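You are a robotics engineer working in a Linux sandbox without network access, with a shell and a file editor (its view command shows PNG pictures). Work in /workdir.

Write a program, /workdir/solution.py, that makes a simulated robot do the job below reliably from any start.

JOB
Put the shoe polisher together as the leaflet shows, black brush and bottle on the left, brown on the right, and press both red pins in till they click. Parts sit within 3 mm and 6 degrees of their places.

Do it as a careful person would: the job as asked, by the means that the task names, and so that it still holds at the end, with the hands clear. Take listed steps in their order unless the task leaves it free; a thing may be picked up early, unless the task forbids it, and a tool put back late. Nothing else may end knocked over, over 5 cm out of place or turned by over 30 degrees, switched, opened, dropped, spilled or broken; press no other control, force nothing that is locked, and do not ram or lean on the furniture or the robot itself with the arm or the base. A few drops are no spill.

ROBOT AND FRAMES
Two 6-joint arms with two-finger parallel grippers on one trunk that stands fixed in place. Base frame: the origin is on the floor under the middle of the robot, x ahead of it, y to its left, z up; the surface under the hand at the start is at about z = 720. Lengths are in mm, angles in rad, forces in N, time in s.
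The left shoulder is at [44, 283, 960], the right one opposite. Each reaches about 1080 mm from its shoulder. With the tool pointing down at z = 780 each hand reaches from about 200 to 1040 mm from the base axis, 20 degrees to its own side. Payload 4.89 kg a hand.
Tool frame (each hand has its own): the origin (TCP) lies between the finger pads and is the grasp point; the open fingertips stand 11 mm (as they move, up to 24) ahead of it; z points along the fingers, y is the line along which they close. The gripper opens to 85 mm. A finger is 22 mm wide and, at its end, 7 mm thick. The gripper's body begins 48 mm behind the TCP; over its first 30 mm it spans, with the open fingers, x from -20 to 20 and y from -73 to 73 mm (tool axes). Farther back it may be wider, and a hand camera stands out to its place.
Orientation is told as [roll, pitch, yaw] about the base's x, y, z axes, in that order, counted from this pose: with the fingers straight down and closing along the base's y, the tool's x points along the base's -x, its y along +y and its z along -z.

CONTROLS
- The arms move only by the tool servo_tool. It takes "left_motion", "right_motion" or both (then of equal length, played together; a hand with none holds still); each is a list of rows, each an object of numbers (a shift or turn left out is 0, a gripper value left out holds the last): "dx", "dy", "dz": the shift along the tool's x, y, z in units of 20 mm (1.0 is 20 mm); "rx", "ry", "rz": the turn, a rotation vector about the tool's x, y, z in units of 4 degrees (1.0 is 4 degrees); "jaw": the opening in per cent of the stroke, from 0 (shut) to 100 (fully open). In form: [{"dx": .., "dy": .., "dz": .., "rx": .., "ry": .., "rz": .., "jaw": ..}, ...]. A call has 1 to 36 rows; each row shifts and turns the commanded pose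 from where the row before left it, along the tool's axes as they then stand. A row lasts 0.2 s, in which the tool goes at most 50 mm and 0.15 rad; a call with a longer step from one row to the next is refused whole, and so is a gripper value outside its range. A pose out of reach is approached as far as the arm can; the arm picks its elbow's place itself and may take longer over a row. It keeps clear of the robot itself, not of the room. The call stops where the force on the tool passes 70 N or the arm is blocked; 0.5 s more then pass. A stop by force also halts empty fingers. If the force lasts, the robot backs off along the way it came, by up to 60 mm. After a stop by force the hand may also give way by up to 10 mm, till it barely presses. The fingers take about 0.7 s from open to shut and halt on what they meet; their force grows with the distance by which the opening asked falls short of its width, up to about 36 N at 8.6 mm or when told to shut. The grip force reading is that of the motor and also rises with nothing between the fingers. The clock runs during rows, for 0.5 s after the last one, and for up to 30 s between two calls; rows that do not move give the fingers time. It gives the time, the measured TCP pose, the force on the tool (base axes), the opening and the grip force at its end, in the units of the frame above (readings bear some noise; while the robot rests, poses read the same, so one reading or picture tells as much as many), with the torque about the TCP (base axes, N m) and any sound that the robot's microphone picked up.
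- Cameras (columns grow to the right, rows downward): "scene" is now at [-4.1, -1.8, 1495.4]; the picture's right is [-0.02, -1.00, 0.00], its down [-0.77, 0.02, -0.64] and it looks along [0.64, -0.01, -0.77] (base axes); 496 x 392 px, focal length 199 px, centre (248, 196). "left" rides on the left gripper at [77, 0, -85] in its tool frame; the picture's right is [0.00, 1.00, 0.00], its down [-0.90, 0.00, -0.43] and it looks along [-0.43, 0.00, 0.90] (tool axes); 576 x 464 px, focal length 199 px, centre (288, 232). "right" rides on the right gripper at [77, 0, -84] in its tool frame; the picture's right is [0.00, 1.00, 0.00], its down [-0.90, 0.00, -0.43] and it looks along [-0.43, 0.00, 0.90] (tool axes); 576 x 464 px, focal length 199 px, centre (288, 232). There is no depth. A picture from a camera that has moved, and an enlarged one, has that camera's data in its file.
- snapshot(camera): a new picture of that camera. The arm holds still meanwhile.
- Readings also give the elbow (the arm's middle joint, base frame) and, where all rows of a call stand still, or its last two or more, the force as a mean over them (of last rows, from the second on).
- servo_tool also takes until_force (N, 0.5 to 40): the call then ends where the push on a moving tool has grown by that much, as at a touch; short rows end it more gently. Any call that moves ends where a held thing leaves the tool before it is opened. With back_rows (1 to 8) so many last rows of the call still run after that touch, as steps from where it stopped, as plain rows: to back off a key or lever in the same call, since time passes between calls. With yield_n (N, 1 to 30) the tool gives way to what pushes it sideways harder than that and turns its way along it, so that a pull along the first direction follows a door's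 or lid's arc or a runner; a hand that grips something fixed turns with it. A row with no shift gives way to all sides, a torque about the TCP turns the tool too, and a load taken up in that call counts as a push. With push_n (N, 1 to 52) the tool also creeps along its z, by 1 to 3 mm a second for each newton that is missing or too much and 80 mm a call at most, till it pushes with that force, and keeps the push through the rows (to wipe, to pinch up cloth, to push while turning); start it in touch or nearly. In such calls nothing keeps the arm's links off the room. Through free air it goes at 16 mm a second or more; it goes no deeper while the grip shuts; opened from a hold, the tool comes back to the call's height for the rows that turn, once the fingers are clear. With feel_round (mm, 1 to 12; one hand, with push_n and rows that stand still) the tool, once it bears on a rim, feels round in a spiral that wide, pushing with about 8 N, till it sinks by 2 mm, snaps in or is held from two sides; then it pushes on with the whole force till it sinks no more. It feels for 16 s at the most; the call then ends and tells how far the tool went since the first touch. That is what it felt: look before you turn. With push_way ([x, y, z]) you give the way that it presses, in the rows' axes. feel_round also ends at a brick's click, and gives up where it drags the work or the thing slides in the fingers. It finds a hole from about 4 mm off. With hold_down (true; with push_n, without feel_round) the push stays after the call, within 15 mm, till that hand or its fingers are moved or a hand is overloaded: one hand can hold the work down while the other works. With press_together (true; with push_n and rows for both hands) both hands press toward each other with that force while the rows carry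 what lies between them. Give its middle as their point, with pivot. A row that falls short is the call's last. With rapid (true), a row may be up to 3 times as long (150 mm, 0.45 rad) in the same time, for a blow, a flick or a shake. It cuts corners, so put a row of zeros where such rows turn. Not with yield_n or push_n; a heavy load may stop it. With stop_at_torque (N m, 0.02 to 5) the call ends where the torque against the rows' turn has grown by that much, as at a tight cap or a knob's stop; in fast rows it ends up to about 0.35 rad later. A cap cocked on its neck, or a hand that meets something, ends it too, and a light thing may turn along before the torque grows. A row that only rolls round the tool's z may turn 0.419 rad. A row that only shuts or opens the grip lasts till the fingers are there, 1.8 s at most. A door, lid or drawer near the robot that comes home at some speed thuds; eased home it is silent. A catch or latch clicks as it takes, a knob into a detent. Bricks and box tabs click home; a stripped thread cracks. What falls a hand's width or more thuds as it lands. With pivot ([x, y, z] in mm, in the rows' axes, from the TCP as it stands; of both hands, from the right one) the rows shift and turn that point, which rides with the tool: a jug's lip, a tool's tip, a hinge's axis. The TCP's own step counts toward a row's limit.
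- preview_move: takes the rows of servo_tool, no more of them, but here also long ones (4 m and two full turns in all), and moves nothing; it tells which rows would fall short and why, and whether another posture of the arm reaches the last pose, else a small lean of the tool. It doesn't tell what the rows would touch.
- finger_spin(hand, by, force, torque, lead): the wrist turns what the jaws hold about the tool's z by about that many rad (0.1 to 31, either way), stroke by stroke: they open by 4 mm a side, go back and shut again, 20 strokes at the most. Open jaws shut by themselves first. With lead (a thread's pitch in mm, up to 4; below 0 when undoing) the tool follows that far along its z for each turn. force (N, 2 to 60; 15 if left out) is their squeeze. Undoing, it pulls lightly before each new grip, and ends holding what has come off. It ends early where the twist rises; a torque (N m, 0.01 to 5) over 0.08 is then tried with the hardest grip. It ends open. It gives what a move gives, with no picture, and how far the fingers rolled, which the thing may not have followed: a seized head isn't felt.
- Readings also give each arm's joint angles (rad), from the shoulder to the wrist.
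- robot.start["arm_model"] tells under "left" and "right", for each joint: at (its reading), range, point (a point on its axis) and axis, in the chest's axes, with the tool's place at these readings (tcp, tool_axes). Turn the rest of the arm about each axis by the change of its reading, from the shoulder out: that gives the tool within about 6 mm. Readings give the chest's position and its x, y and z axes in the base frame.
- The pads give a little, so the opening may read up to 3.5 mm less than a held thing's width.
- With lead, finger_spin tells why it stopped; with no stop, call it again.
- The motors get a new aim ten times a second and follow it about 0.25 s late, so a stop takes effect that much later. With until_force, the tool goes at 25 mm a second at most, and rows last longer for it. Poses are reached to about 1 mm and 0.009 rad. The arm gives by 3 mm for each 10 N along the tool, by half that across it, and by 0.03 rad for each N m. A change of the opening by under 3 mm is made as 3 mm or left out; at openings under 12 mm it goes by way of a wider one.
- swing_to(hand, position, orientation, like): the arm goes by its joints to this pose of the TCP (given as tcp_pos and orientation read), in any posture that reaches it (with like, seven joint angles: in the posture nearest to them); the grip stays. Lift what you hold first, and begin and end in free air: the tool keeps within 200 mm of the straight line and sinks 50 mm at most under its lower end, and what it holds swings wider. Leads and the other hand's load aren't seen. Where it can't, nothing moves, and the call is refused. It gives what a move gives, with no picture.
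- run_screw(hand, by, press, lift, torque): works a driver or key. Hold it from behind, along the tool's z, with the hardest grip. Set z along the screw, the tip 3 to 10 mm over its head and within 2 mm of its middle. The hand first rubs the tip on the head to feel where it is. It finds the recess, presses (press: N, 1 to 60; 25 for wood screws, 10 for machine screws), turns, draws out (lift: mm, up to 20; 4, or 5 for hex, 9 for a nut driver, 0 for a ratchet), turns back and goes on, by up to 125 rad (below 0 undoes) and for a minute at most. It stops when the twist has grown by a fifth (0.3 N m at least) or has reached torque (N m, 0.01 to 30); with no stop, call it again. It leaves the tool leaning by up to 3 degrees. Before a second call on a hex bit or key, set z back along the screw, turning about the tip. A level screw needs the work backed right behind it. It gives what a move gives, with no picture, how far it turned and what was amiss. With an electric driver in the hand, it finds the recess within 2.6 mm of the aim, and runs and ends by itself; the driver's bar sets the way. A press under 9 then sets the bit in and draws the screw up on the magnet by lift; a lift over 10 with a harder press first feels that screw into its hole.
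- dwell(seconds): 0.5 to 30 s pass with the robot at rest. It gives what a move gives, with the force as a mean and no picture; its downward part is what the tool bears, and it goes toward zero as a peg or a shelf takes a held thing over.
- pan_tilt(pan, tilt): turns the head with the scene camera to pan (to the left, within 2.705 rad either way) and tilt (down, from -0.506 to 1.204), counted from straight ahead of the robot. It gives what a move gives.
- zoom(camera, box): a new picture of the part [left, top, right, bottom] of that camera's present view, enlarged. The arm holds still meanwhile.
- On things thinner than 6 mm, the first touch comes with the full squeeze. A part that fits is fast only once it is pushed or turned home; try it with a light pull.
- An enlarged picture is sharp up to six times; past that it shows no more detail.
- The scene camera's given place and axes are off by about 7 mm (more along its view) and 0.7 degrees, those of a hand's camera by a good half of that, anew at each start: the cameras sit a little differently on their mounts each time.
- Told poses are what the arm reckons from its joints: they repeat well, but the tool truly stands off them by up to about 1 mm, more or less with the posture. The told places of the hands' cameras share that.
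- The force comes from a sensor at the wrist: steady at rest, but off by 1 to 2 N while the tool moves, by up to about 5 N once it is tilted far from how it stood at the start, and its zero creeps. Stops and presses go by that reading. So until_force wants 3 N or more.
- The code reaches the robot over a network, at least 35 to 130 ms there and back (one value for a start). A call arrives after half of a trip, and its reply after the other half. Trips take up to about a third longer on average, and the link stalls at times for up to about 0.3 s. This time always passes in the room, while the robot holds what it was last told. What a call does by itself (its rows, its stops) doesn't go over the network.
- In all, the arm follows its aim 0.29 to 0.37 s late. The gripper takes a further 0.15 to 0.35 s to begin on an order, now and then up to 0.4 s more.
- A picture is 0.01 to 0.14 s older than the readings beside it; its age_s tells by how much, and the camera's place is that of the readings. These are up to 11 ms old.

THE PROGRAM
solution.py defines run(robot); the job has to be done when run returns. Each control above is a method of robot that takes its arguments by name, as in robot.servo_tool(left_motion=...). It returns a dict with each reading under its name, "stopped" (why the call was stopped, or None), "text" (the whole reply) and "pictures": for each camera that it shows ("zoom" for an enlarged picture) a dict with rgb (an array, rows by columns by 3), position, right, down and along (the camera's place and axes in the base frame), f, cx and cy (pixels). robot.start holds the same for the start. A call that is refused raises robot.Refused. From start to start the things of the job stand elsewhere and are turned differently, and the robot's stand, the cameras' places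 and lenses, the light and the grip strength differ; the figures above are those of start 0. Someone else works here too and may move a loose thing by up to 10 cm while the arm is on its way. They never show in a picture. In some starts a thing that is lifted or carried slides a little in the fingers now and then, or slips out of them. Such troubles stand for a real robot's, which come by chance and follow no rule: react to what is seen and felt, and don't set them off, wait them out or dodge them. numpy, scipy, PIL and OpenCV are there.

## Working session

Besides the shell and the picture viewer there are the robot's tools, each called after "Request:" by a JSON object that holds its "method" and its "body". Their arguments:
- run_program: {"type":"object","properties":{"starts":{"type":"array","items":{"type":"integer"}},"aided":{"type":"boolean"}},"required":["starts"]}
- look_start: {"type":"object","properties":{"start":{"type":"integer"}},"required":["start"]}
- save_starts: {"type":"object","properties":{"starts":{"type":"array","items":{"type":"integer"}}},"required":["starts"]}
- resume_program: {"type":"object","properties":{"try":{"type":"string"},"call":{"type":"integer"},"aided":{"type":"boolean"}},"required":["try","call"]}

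Start 0 reads:
time_s: 0.0
left_tcp_pos: [620.8, 217.4, 1106.1]
left_orientation: [0.0, 0.0, 0.0]
left_contact_force: [0.0, 0.0, 0.0]
left_torque: [0.0, 0.0, 0.0]
left_finger_gap: 85.0
left_gripper_force: 0.0
left_joint angles: [0.12, 0.213, 0.0, 1.429, 1.641, 1.571, 0.12]
left_elbow: [148.0, 402.0, 1375.0]
right_tcp_pos: [582.0, -400.3, 1102.6]
right_orientation: [-0.002, 0.0, 0.0]
right_contact_force: [0.0, 0.0, 0.0]
right_torque: [0.0, 0.0, 0.0]
right_finger_gap: 85.0
right_gripper_force: 0.1
right_joint angles: [-0.22, 0.035, 0.0, 1.639, 1.674, 1.573, -0.22]
right_elbow: [75.8, -415.9, 1384.9]
chest position: [-0.1, -0.1, 960.1]
chest axes: [[1.0, -0.0002, 0.0], [0.0002, 1.0, 0.0], [0.0, 0.0, 1.0]]
head pan, tilt: [-0.023, 0.878]
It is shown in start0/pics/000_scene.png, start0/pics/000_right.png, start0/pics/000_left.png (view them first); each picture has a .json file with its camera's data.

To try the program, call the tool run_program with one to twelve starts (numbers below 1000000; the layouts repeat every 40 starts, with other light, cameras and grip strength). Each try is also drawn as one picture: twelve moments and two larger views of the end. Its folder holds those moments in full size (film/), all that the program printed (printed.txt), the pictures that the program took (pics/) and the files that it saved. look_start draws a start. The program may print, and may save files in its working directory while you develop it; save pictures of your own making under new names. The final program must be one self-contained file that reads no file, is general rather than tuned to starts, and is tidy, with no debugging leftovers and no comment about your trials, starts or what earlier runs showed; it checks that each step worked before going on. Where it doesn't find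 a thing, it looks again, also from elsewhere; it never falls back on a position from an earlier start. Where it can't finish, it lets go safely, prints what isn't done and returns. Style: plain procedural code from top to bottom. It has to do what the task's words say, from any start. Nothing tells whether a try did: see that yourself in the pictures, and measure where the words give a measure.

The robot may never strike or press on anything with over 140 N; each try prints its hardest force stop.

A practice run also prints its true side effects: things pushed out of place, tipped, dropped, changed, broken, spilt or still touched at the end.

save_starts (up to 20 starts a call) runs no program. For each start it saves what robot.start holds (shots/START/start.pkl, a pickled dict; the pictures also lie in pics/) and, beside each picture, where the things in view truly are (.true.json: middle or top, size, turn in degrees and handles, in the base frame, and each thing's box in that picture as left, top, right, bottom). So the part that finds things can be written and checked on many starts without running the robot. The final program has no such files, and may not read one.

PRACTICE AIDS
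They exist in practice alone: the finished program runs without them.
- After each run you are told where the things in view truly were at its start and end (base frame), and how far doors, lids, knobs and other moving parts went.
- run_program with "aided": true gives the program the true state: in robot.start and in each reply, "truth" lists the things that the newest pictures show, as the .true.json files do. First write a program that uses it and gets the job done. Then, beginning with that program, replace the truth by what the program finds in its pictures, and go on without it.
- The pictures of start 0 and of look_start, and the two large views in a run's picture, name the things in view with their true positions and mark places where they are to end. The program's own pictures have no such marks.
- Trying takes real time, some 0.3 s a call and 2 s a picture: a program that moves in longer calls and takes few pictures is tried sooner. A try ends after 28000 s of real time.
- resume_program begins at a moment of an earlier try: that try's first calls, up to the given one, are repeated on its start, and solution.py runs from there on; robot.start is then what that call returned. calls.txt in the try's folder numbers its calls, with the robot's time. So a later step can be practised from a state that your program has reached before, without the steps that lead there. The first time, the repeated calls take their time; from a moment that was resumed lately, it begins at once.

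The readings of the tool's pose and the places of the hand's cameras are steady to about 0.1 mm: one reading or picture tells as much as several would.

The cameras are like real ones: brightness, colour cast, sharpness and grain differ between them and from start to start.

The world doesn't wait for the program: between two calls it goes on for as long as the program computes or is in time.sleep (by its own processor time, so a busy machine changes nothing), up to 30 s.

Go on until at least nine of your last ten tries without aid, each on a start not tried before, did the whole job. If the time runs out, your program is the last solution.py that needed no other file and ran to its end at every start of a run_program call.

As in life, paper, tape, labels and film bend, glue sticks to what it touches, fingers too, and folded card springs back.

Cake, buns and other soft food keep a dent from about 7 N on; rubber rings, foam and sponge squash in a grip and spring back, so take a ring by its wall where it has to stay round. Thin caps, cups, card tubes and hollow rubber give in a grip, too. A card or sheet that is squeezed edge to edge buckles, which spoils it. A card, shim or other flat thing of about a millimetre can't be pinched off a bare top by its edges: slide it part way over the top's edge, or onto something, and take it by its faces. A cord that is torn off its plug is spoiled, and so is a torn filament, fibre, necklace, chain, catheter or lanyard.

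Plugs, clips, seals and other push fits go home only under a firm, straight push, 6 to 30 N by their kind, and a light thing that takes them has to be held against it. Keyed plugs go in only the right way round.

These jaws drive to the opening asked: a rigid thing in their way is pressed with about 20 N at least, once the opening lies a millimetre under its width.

```bash
cd /workdir; ls -laR . | head -50; cat start0/pics/*.json; nproc; python3 -c "import sys, cv2, scipy, numpy; print(sys.version, cv2.__version__, scipy.__version__, numpy.__version__)"
```

```text
.:
total 16
drwxr-xr-x  4 agent agent 4096 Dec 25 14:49 .
drwxr-xr-x 22 root  root  4096 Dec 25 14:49 ..
drwxr-xr-x  2 agent agent 4096 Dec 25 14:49 pics
drwxr-xr-x  3 agent agent 4096 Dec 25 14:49 start0

./pics:
total 8
drwxr-xr-x 2 agent agent 4096 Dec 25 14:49 .
drwxr-xr-x 4 agent agent 4096 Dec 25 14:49 ..

./start0:
total 12
drwxr-xr-x 3 agent agent 4096 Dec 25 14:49 .
drwxr-xr-x 4 agent agent 4096 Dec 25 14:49 ..
drwxr-xr-x 2 agent agent 4096 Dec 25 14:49 pics

./start0/pics:
total 1084
drwxr-xr-x 2 agent agent   4096 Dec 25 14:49 .
drwxr-xr-x 3 agent agent   4096 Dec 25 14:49 ..
-rw-r--r-- 1 agent agent    195 Jan  1  1970 000_left.json
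-rw-r--r-- 1 agent agent 421955 Jan  1  1970 000_left.png
-rw-r--r-- 1 agent agent    193 Jan  1  1970 000_right.json
-rw-r--r-- 1 agent agent 346161 Jan  1  1970 000_right.png
-rw-r--r-- 1 agent agent    194 Jan  1  1970 000_scene.json
-rw-r--r-- 1 agent agent 315088 Jan  1  1970 000_scene.png
{"position": [544.0, 217.6, 1191.5], "right": [0.0006, 1.0, -0.0001], "down": [0.9025, -0.0005, 0.4305], "along": [0.4305, -0.0004, -0.9025], "f": 199.4, "cx": 288.0, "cy": 232.0, "age_s": 0.127}{"position": [506.1, -400.1, 1187.2], "right": [0.0007, 1.0, -0.0015], "down": [0.9026, -0.0, 0.4306], "along": [0.4306, -0.0017, -0.9026], "f": 199.4, "cx": 288.0, "cy": 232.0, "age_s": 0.135}{"position": [-4.1, -1.8, 1495.4], "right": [-0.0224, -0.9997, 0.0], "down": [-0.7697, 0.0172, -0.6382], "along": [0.638, -0.0143, -0.7699], "f": 199.1, "cx": 248.0, "cy": 196.0, "age_s": 0.123}2
3.13.15 (main, Aug  5 2026, 12:25:43) [GCC 15.3.0] 4.12.0 1.16.1 2.3.5
```

View /workdir/start0/pics/000_scene.png

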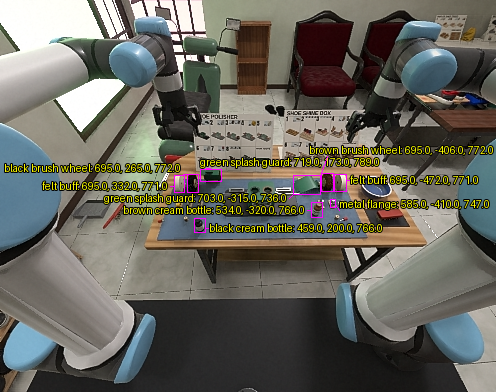

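View /workdir/start0/pics/000_left.png

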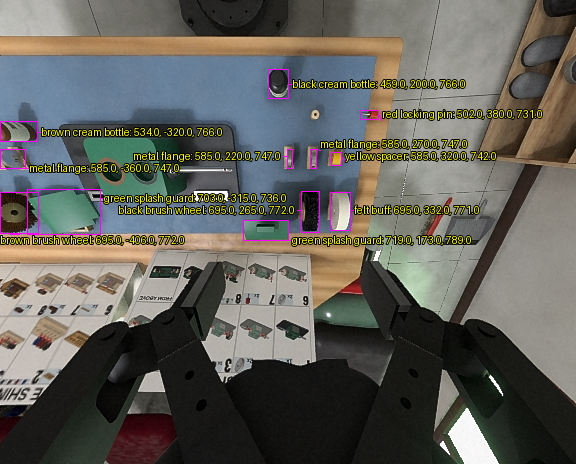

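View /workdir/start0/pics/000_right.png

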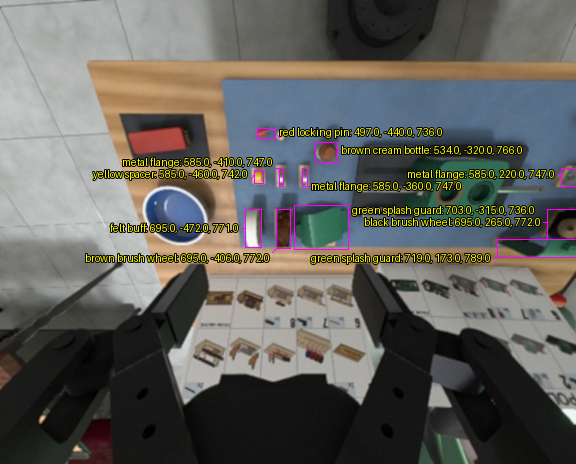

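Request:
{"method": "save_starts", "body": {"starts": [0,1,2,3,4,5,6,7,8,9,10,11,12,13,14,15,16,17,18,19]}}

```text
shots/0: start.pkl, pics/000_scene.true.json, pics/000_right.true.json, pics/000_left.true.json
shots/1: start.pkl, pics/000_scene.true.json, pics/000_right.true.json, pics/000_left.true.json
shots/2: start.pkl, pics/000_scene.true.json, pics/000_right.true.json, pics/000_left.true.json
shots/3: start.pkl, pics/000_scene.true.json, pics/000_right.true.json, pics/000_left.true.json
shots/4: start.pkl, pics/000_scene.true.json, pics/000_right.true.json, pics/000_left.true.json
shots/5: start.pkl, pics/000_scene.true.json, pics/000_right.true.json, pics/000_left.true.json
shots/6: start.pkl, pics/000_scene.true.json, pics/000_right.true.json, pics/000_left.true.json
shots/7: start.pkl, pics/000_scene.true.json, pics/000_right.true.json, pics/000_left.true.json
shots/8: start.pkl, pics/000_scene.true.json, pics/000_right.true.json, pics/000_left.true.json
shots/9: start.pkl, pics/000_scene.true.json, pics/000_right.true.json, pics/000_left.true.json
shots/10: start.pkl, pics/000_scene.true.json, pics/000_right.true.json, pics/000_left.true.json
shots/11: start.pkl, pics/000_scene.true.json, pics/000_right.true.json, pics/000_left.true.json
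shots/12: start.pkl, pics/000_scene.true.json, pics/000_right.true.json, pics/000_left.true.json
shots/13: start.pkl, pics/000_scene.true.json, pics/000_right.true.json, pics/000_left.true.json
shots/14: start.pkl, pics/000_scene.true.json, pics/000_right.true.json, pics/000_left.true.json
shots/15: start.pkl, pics/000_scene.true.json, pics/000_right.true.json, pics/000_left.true.json
shots/16: start.pkl, pics/000_scene.true.json, pics/000_right.true.json, pics/000_left.true.json
shots/17: start.pkl, pics/000_scene.true.json, pics/000_right.true.json, pics/000_left.true.json
shots/18: start.pkl, pics/000_scene.true.json, pics/000_right.true.json, pics/000_left.true.json
shots/19: start.pkl, pics/000_scene.true.json, pics/000_right.true.json, pics/000_left.true.json
```

```bash
cd /workdir; cat > solution.py <<'EOF'
import numpy as np
def run(robot):
    s = robot.start
    for k, v in s.items():
        if k != 'pictures':
            print(k, ':', v)
    r = robot.zoom(camera='scene', box=[190, 105, 290, 160])
    print(r['text'])
    print({k: v for k, v in r.items() if k not in ('pictures', 'text')})
    r = robot.zoom(camera='scene', box=[280, 105, 370, 160])
    r = robot.zoom(camera='scene', box=[165, 155, 265, 245])
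    r = robot.zoom(camera='scene', box=[255, 155, 355, 245])
    r = robot.zoom(camera='left', box=[130, 240, 330, 410])
    r = robot.zoom(camera='left', box=[220, 60, 400, 250])
    r = robot.zoom(camera='left', box=[50, 100, 250, 250])
    r = robot.zoom(camera='right', box=[220, 110, 380, 260])
EOF
```

```text
(no output)
```

Request:
{"method": "run_program", "body": {"starts": [0], "aided": true}}

```text
start 0: the program ran to its end; ended at 1 s after 8 calls; force stops 0; side effects: none; picture: runs/002_start0/film.png
truly, at the start (base frame, mm): metal flange middle [585.0, 220.0, 747.0], turned 0.0 degrees; black brush wheel middle [695.0, 265.0, 772.0], turned 0.0 degrees; yellow spacer middle [585.0, 320.0, 742.0], turned 180.0 degrees; felt buff middle [695.0, 332.0, 771.0], turned 0.0 degrees; metal flange middle [585.0, 270.0, 747.0], turned 0.0 degrees; green splash guard middle [719.0, 173.0, 789.0], turned -90.0 degrees; black cream bottle middle [459.0, 200.0, 766.0], turned 112.0 degrees; metal flange middle [585.0, -360.0, 747.0], turned 0.0 degrees; brown brush wheel middle [695.0, -406.0, 772.0], turned 0.0 degrees; yellow spacer middle [585.0, -460.0, 742.0], turned 180.0 degrees; felt buff middle [695.0, -472.0, 771.0], turned 0.0 degrees; metal flange middle [585.0, -410.0, 747.0], turned 0.0 degrees; green splash guard middle [703.0, -315.0, 736.0], turned 10.0 degrees; brown cream bottle middle [534.0, -320.0, 766.0], turned -96.0 degrees; red locking pin middle [502.0, 380.0, 731.0], turned -177.0 degrees; red locking pin middle [497.0, -440.0, 736.0], turned 18.0 degrees
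truly, at the end (base frame, mm): metal flange middle [585.0, 220.0, 747.0], turned 0.0 degrees; black brush wheel middle [695.0, 265.0, 772.0], turned 0.0 degrees; yellow spacer middle [585.0, 320.0, 742.0], turned 180.0 degrees; felt buff middle [695.0, 332.0, 771.0], turned 0.0 degrees; metal flange middle [585.0, 270.0, 747.0], turned 0.0 degrees; green splash guard middle [719.0, 173.0, 789.0], turned -90.0 degrees; black cream bottle middle [459.0, 200.0, 766.0], turned 112.0 degrees; metal flange middle [585.0, -360.0, 747.0], turned 0.0 degrees; brown brush wheel middle [695.0, -406.0, 772.0], turned 0.0 degrees; yellow spacer middle [585.0, -460.0, 742.0], turned 180.0 degrees; felt buff middle [695.0, -472.0, 771.0], turned 0.0 degrees; metal flange middle [585.0, -410.0, 747.0], turned 0.0 degrees; green splash guard middle [703.0, -315.0, 736.0], turned 10.0 degrees; brown cream bottle middle [534.0, -320.0, 766.0], turned -96.0 degrees; red locking pin middle [502.0, 380.0, 731.0], turned -177.0 degrees; red locking pin middle [497.0, -440.0, 736.0], turned 18.0 degrees
-0.0005], [0.0001, 1.0, -0.0015], [0.0005, -0.0015, -1.0]]}}
4.96 times; it has an f, cx and cy of its own
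{'stopped': None, '4.96 times; it has an f, cx and cy of its own': '', 'truth': [{'name': 'metal flange', 'centre': [585.0, 220.0, 747.0], 'size': [37.0, 37.0, 8.0], 'yaw': 0.0, 'tilt': 90, 'foot_top_z': [729.0, 766.0]}, {'name': 'black brush wheel', 'centre': [695.0, 265.0, 772.0], 'size': [87.0, 87.0, 30.0], 'yaw': 0.0, 'tilt': 90, 'foot_top_z': [729.0, 816.0]}, {'name': 'yellow spacer', 'centre': [585.0, 320.0, 742.0], 'size': [25.0, 25.0, 16.0], 'yaw': 180.0, 'tilt': 90, 'foot_top_z': [729.0, 754.0]}, {'name': 'felt buff', 'centre': [695.0, 332.0, 771.0], 'size': [83.0, 83.0, 22.0], 'yaw': 0.0, 'tilt': 90, 'foot_top_z': [729.0, 812.0]}, {'name': 'metal flange', 'centre': [585.0, 270.0, 747.0], 'size': [37.0, 37.0, 8.0], 'yaw': 0.0, 'tilt': 90, 'foot_top_z': [729.0, 766.0]}, {'name': 'green splash guard', 'centre': [719.0, 173.0, 789.0], 'size': [88.0, 56.0, 122.0], 'yaw': -90.0, 'tilt': 2, 'foot_top_z': [727.0, 851.0]}, {'name': 'black cream bottle', 'centre': [459.0, 200.0, 766.0], 'size': [34.0, 34.0, 75.0], 'yaw': 112.0, 'tilt': 0, 'foot_top_z': [729.0, 804.0]}, {'name': 'metal flange', 'centre': [585.0, -360.0, 747.0], 'size': [37.0, 37.0, 8.0], 'yaw': 0.0, 'tilt': 90, 'foot_top_z': [729.0, 766.0]}, {'name': 'brown brush wheel', 'centre': [695.0, -406.0, 772.0], 'size': [87.0, 87.0, 30.0], 'yaw': 0.0, 'tilt': 90, 'foot_top_z': [729.0, 816.0]}, {'name': 'yellow spacer', 'centre': [585.0, -460.0, 742.0], 'size': [25.0, 25.0, 16.0], 'yaw': 180.0, 'tilt': 90, 'foot_top_z': [729.0, 754.0]}, {'name': 'felt buff', 'centre': [695.0, -472.0, 771.0], 'size': [83.0, 83.0, 22.0], 'yaw': 0.0, 'tilt': 90, 'foot_top_z': [729.0, 812.0]}, {'name': 'metal flange', 'centre': [585.0, -410.0, 747.0], 'size': [37.0, 37.0, 8.0], 'yaw': 0.0, 'tilt': 90, 'foot_top_z': [729.0, 766.0]}, {'name':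 'green splash guard', 'centre': [703.0, -315.0, 736.0], 'size': [88.0, 56.0, 122.0], 'yaw': 10.0, 'tilt': 65, 'foot_top_z': [685.0, 787.0]}, {'name': 'brown cream bottle', 'centre': [534.0, -320.0, 766.0], 'size': [34.0, 34.0, 75.0], 'yaw': -96.0, 'tilt': 0, 'foot_top_z': [729.0, 804.0]}, {'name': 'red locking pin', 'centre': [502.0, 380.0, 731.0], 'size': [14.0, 14.0, 36.0], 'yaw': -177.0, 'tilt': 104, 'foot_top_z': [718.0, 744.0]}, {'name': 'red locking pin', 'centre': [497.0, -440.0, 736.0], 'size': [14.0, 14.0, 36.0], 'yaw': 18.0, 'tilt': 90, 'foot_top_z': [727.0, 744.0]}]}
```

```bash
cd /workdir; ls -R runs/002_start0; head -c 5000 runs/002_start0/printed.txt; cat runs/002_start0/calls.txt; python3 -c "
from PIL import Image; import glob
for f in sorted(glob.glob('runs/002_start0/pics/*.png')): print(f, Image.open(f).size)"
```

```text
runs/002_start0:
calls.txt
film
film.png
pics
printed.txt
solution.py

runs/002_start0/film:
00_0s.png
01_0s.png
02_0s.png
03_0s.png
04_0s.png
05_0s.png
06_1s.png
07_1s.png
08_1s.png
09_1s.png
10_1s.png
11_1s.png

runs/002_start0/pics:
000_left.json
000_left.png
000_right.json
000_right.png
000_scene.json
000_scene.png
001_zoom.json
001_zoom.png
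002_zoom.json
002_zoom.png
003_zoom.json
003_zoom.png
004_zoom.json
004_zoom.png
005_zoom.json
005_zoom.png
006_zoom.json
006_zoom.png
007_zoom.json
007_zoom.png
008_zoom.json
008_zoom.png
stopped : None
text : time_s: 0.0
left_tcp_pos: [620.8, 217.4, 1106.1]
left_orientation: [0.0, 0.0, 0.0]
left_contact_force: [0.0, 0.0, 0.0]
left_torque: [0.0, 0.0, 0.0]
left_finger_gap: 85.0
left_gripper_force: 0.0
left_joint angles: [0.12, 0.213, 0.0, 1.429, 1.641, 1.571, 0.12]
left_elbow: [148.0, 402.0, 1375.0]
right_tcp_pos: [582.0, -400.3, 1102.6]
right_orientation: [-0.002, 0.0, 0.0]
right_contact_force: [0.0, 0.0, 0.0]
right_torque: [0.0, 0.0, 0.0]
right_finger_gap: 85.0
right_gripper_force: 0.1
right_joint angles: [-0.22, 0.035, 0.0, 1.639, 1.674, 1.573, -0.22]
right_elbow: [75.8, -415.9, 1384.9]
chest position: [-0.1, -0.1, 960.1]
chest axes: [[1.0, -0.0002, 0.0], [0.0002, 1.0, 0.0], [0.0, 0.0, 1.0]]
head pan, tilt: [-0.023, 0.878]
time_s : 0.0
left_tcp_pos : [620.8, 217.4, 1106.1]
left_orientation : [0.0, 0.0, 0.0]
left_contact_force : [0.0, 0.0, 0.0]
left_torque : [0.0, 0.0, 0.0]
left_finger_gap : 85.0
left_gripper_force : 0.0
left_joint angles : [0.12, 0.213, 0.0, 1.429, 1.641, 1.571, 0.12]
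left_elbow : [148.0, 402.0, 1375.0]
right_tcp_pos : [582.0, -400.3, 1102.6]
right_orientation : [-0.002, 0.0, 0.0]
right_contact_force : [0.0, 0.0, 0.0]
right_torque : [0.0, 0.0, 0.0]
right_finger_gap : 85.0
right_gripper_force : 0.1
right_joint angles : [-0.22, 0.035, 0.0, 1.639, 1.674, 1.573, -0.22]
right_elbow : [75.8, -415.9, 1384.9]
chest position : [-0.1, -0.1, 960.1]
chest axes : [[1.0, -0.0002, 0.0], [0.0002, 1.0, 0.0], [0.0, 0.0, 1.0]]
head pan, tilt : [-0.023, 0.878]
truth : [{'name': 'metal flange', 'centre': [585.0, 220.0, 747.0], 'size': [37.0, 37.0, 8.0], 'yaw': 0.0, 'tilt': 90, 'foot_top_z': [729.0, 766.0]}, {'name': 'black brush wheel', 'centre': [695.0, 265.0, 772.0], 'size': [87.0, 87.0, 30.0], 'yaw': 0.0, 'tilt': 90, 'foot_top_z': [729.0, 816.0]}, {'name': 'yellow spacer', 'centre': [585.0, 320.0, 742.0], 'size': [25.0, 25.0, 16.0], 'yaw': 180.0, 'tilt': 90, 'foot_top_z': [729.0, 754.0]}, {'name': 'felt buff', 'centre': [695.0, 332.0, 771.0], 'size': [83.0, 83.0, 22.0], 'yaw': 0.0, 'tilt': 90, 'foot_top_z': [729.0, 812.0]}, {'name': 'metal flange', 'centre': [585.0, 270.0, 747.0], 'size': [37.0, 37.0, 8.0], 'yaw': 0.0, 'tilt': 90, 'foot_top_z': [729.0, 766.0]}, {'name': 'green splash guard', 'centre': [719.0, 173.0, 789.0], 'size': [88.0, 56.0, 122.0], 'yaw': -90.0, 'tilt': 2, 'foot_top_z': [727.0, 851.0]}, {'name': 'black cream bottle', 'centre': [459.0, 200.0, 766.0], 'size': [34.0, 34.0, 75.0], 'yaw': 112.0, 'tilt': 0, 'foot_top_z': [729.0, 804.0]}, {'name': 'metal flange', 'centre': [585.0, -360.0, 747.0], 'size': [37.0, 37.0, 8.0], 'yaw': 0.0, 'tilt': 90, 'foot_top_z': [729.0, 766.0]}, {'name': 'brown brush wheel', 'centre': [695.0, -406.0, 772.0], 'size': [87.0, 87.0, 30.0], 'yaw': 0.0, 'tilt': 90, 'foot_top_z': [729.0, 816.0]}, {'name': 'yellow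 spacer', 'centre': [585.0, -460.0, 742.0], 'size': [25.0, 25.0, 16.0], 'yaw': 180.0, 'tilt': 90, 'foot_top_z': [729.0, 754.0]}, {'name': 'felt buff', 'centre': [695.0, -472.0, 771.0], 'size': [83.0, 83.0, 22.0], 'yaw': 0.0, 'tilt': 90, 'foot_top_z': [729.0, 812.0]}, {'name': 'metal flange', 'centre': [585.0, -410.0, 747.0], 'size': [37.0, 37.0, 8.0], 'yaw': 0.0, 'tilt': 90, 'foot_top_z': [729.0, 766.0]}, {'name': 'green splash guard', 'centre': [703.0, -315.0, 736.0], 'size': [88.0, 56.0, 122.0], 'yaw': 10.0, 'tilt': 65, 'foot_top_z': [685.0, 787.0]}, {'name': 'brown cream bottle', 'centre': [534.0, -320.0, 766.0], 'size': [34.0, 34.0, 75.0], 'yaw': -96.0, 'tilt': 0, 'foot_top_z': [729.0, 804.0]}, {'name': 'red locking pin', 'centre': [502.0, 380.0, 731.0], 'size': [14.0, 14.0, 36.0], 'yaw': -177.0, 'tilt': 104, 'foot_top_z': [718.0, 744.0]}, {'name': 'red locking pin', 'centre': [497.0, -440.0, 736.0], 'size': [14.0, 14.0, 36.0], 'yaw': 18.0, 'tilt': 90, 'foot_top_z': [727.0, 744.0]}]
arm_model : {'left': {'at': [0.1199, 0.21223, 0.0, 1.42873, 1.64131, 1.5708, 0.11973], 'range': [[-2.96706, 2.96706], [-1.65806, 1.95477], [0.0, 0.0], [0.03491, 2.86234], [-1.15192, 4.76475], [-2.96706, 2.96706], [-3.05433, 3.05433]], 'point': [[60.0, 420.0, 0.0], [43.5, 283.0, 0.0], [43.5, 283.0, 0.0], [148.1, 402.3, 415.5], [536.3, 355.6, 388.0], [521.1, 229.5, 388.0], [620.4, 217.5, 288.0]], 'axis': [[0.0, 0.0, -1.0], [0.1196, 0.9928, 0.0], [0.0, 0.0, 0.0], [0.1196, 0.9928, 0.0], [-0.1196, -0.9928, 0.0], [0.9928, -0.1196, 0.0003], [-0.0003, 0.0, 1.0]], 'slides': [False, False, False, False, False, False, False], 'tcp': [620.5, 217.5, 146.0], 'tool_axes': [[-1.0, 0.0001, -0.0003], [0.0001, 1.0, 0.0], [0.0003, 0.0, -1.0]]}, 'right': {'at': [-0.22061, 0.03526, 0.0, 1.63852, 1.67464, 1.57219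, -0.22061], 'range': [[-2.96706, 2.96706], [-1.65806, 1.95477], [0.0, 0.0], [0.03491, 2.86234], [-1.15192, 4.76475], [-2.96706, 2.96706], [-3.05433, 3.05433]], 'point': [[60.0, -420.0, 0.0], [90.2, -285.3, 0.0], [90.2, -285.3, 0.0], [76.1, -416.4, 424.7], [456.6, -501.8, 384.5], [484.4, -377.9, 384.5], [582.0, -399.9, 284.5]], 'axis': [[0.0, 0.0, 1.0], [0.2189, 0.9758, 0.0], 1 0.1 s zoom
2 0.2 s zoom
3 0.3 s zoom
4 0.5 s zoom
5 0.6 s zoom
6 0.7 s zoom
7 0.8 s zoom
8 0.9 s zoom
runs/002_start0/pics/000_left.png (576, 464)
runs/002_start0/pics/000_right.png (576, 464)
runs/002_start0/pics/000_scene.png (496, 392)
runs/002_start0/pics/001_zoom.png (496, 392)
runs/002_start0/pics/002_zoom.png (496, 392)
runs/002_start0/pics/003_zoom.png (496, 392)
runs/002_start0/pics/004_zoom.png (496, 392)
runs/002_start0/pics/005_zoom.png (576, 464)
runs/002_start0/pics/006_zoom.png (576, 464)
runs/002_start0/pics/007_zoom.png (576, 464)
runs/002_start0/pics/008_zoom.png (576, 464)
```

View /workdir/runs/002_start0/film.png

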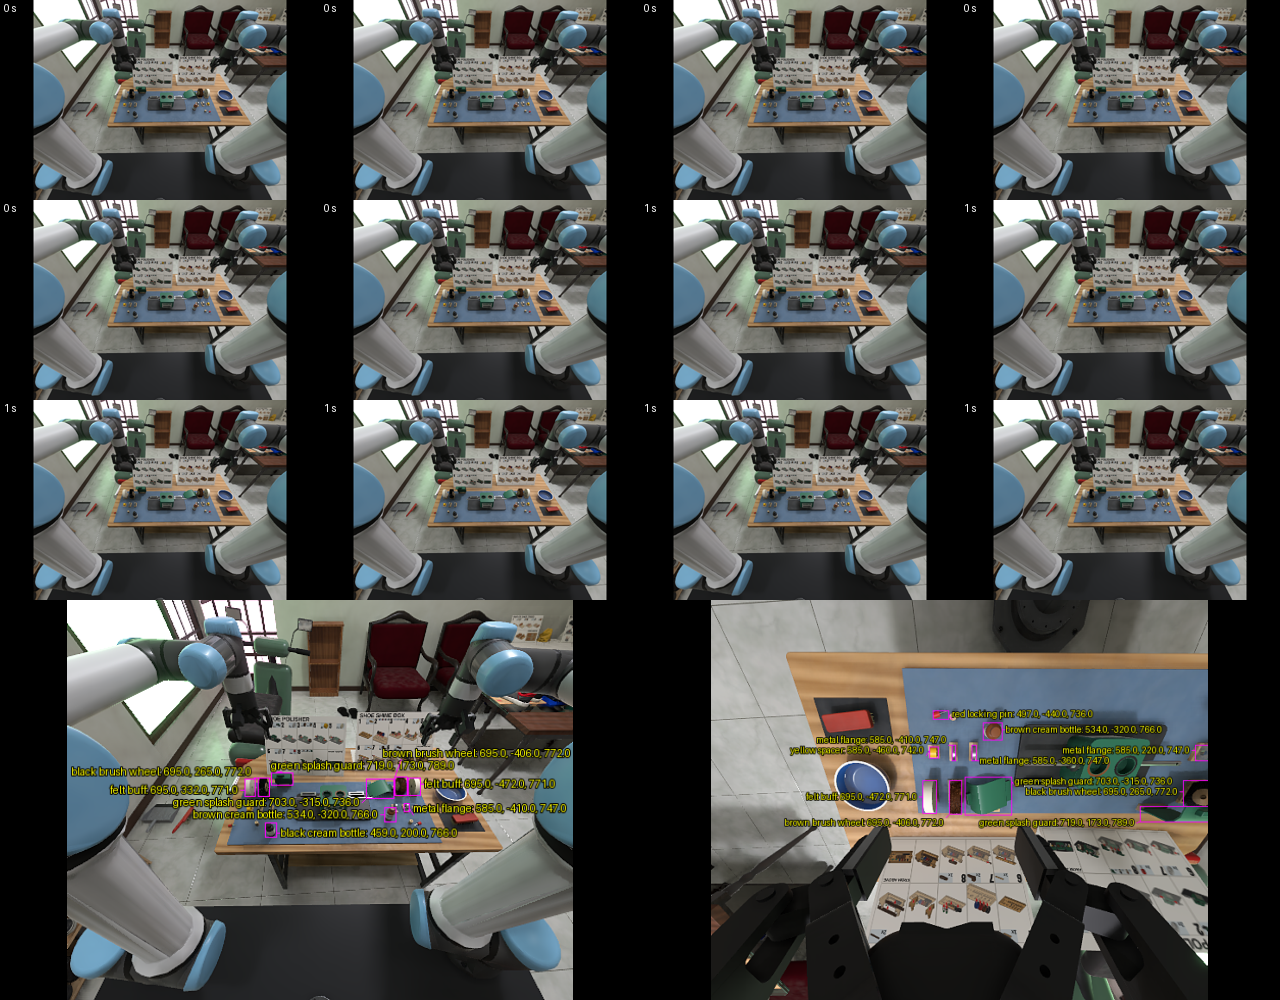

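```bash
cd /workdir; mkdir -p v; cat > mont.py <<'EOF'
import sys
from PIL import Image
def mont(files, out, cols=2, scale=1.0):
    ims=[Image.open(f).convert('RGB') for f in files]
    ims=[i.resize((int(i.width*scale),int(i.height*scale)),Image.LANCZOS) for i in ims]
    w=max(i.width for i in ims); h=max(i.height for i in ims)
    rows=(len(ims)+cols-1)//cols
    M=Image.new('RGB',(w*cols,h*rows))
    for k,i in enumerate(ims): M.paste(i,((k%cols)*w,(k//cols)*h))
    M.save(out)
if __name__=='__main__':
    mont(sys.argv[4:],sys.argv[1],int(sys.argv[2]),float(sys.argv[3]))
EOF
P=runs/002_start0/pics; python3 mont.py v/a.png 2 1.5 $P/001_zoom.png $P/002_zoom.png $P/003_zoom.png $P/004_zoom.png;  python3 mont.py v/b.png 2 1.3 $P/005_zoom.png $P/006_zoom.png $P/007_zoom.png $P/008_zoom.png
```

```text
(no output)
```

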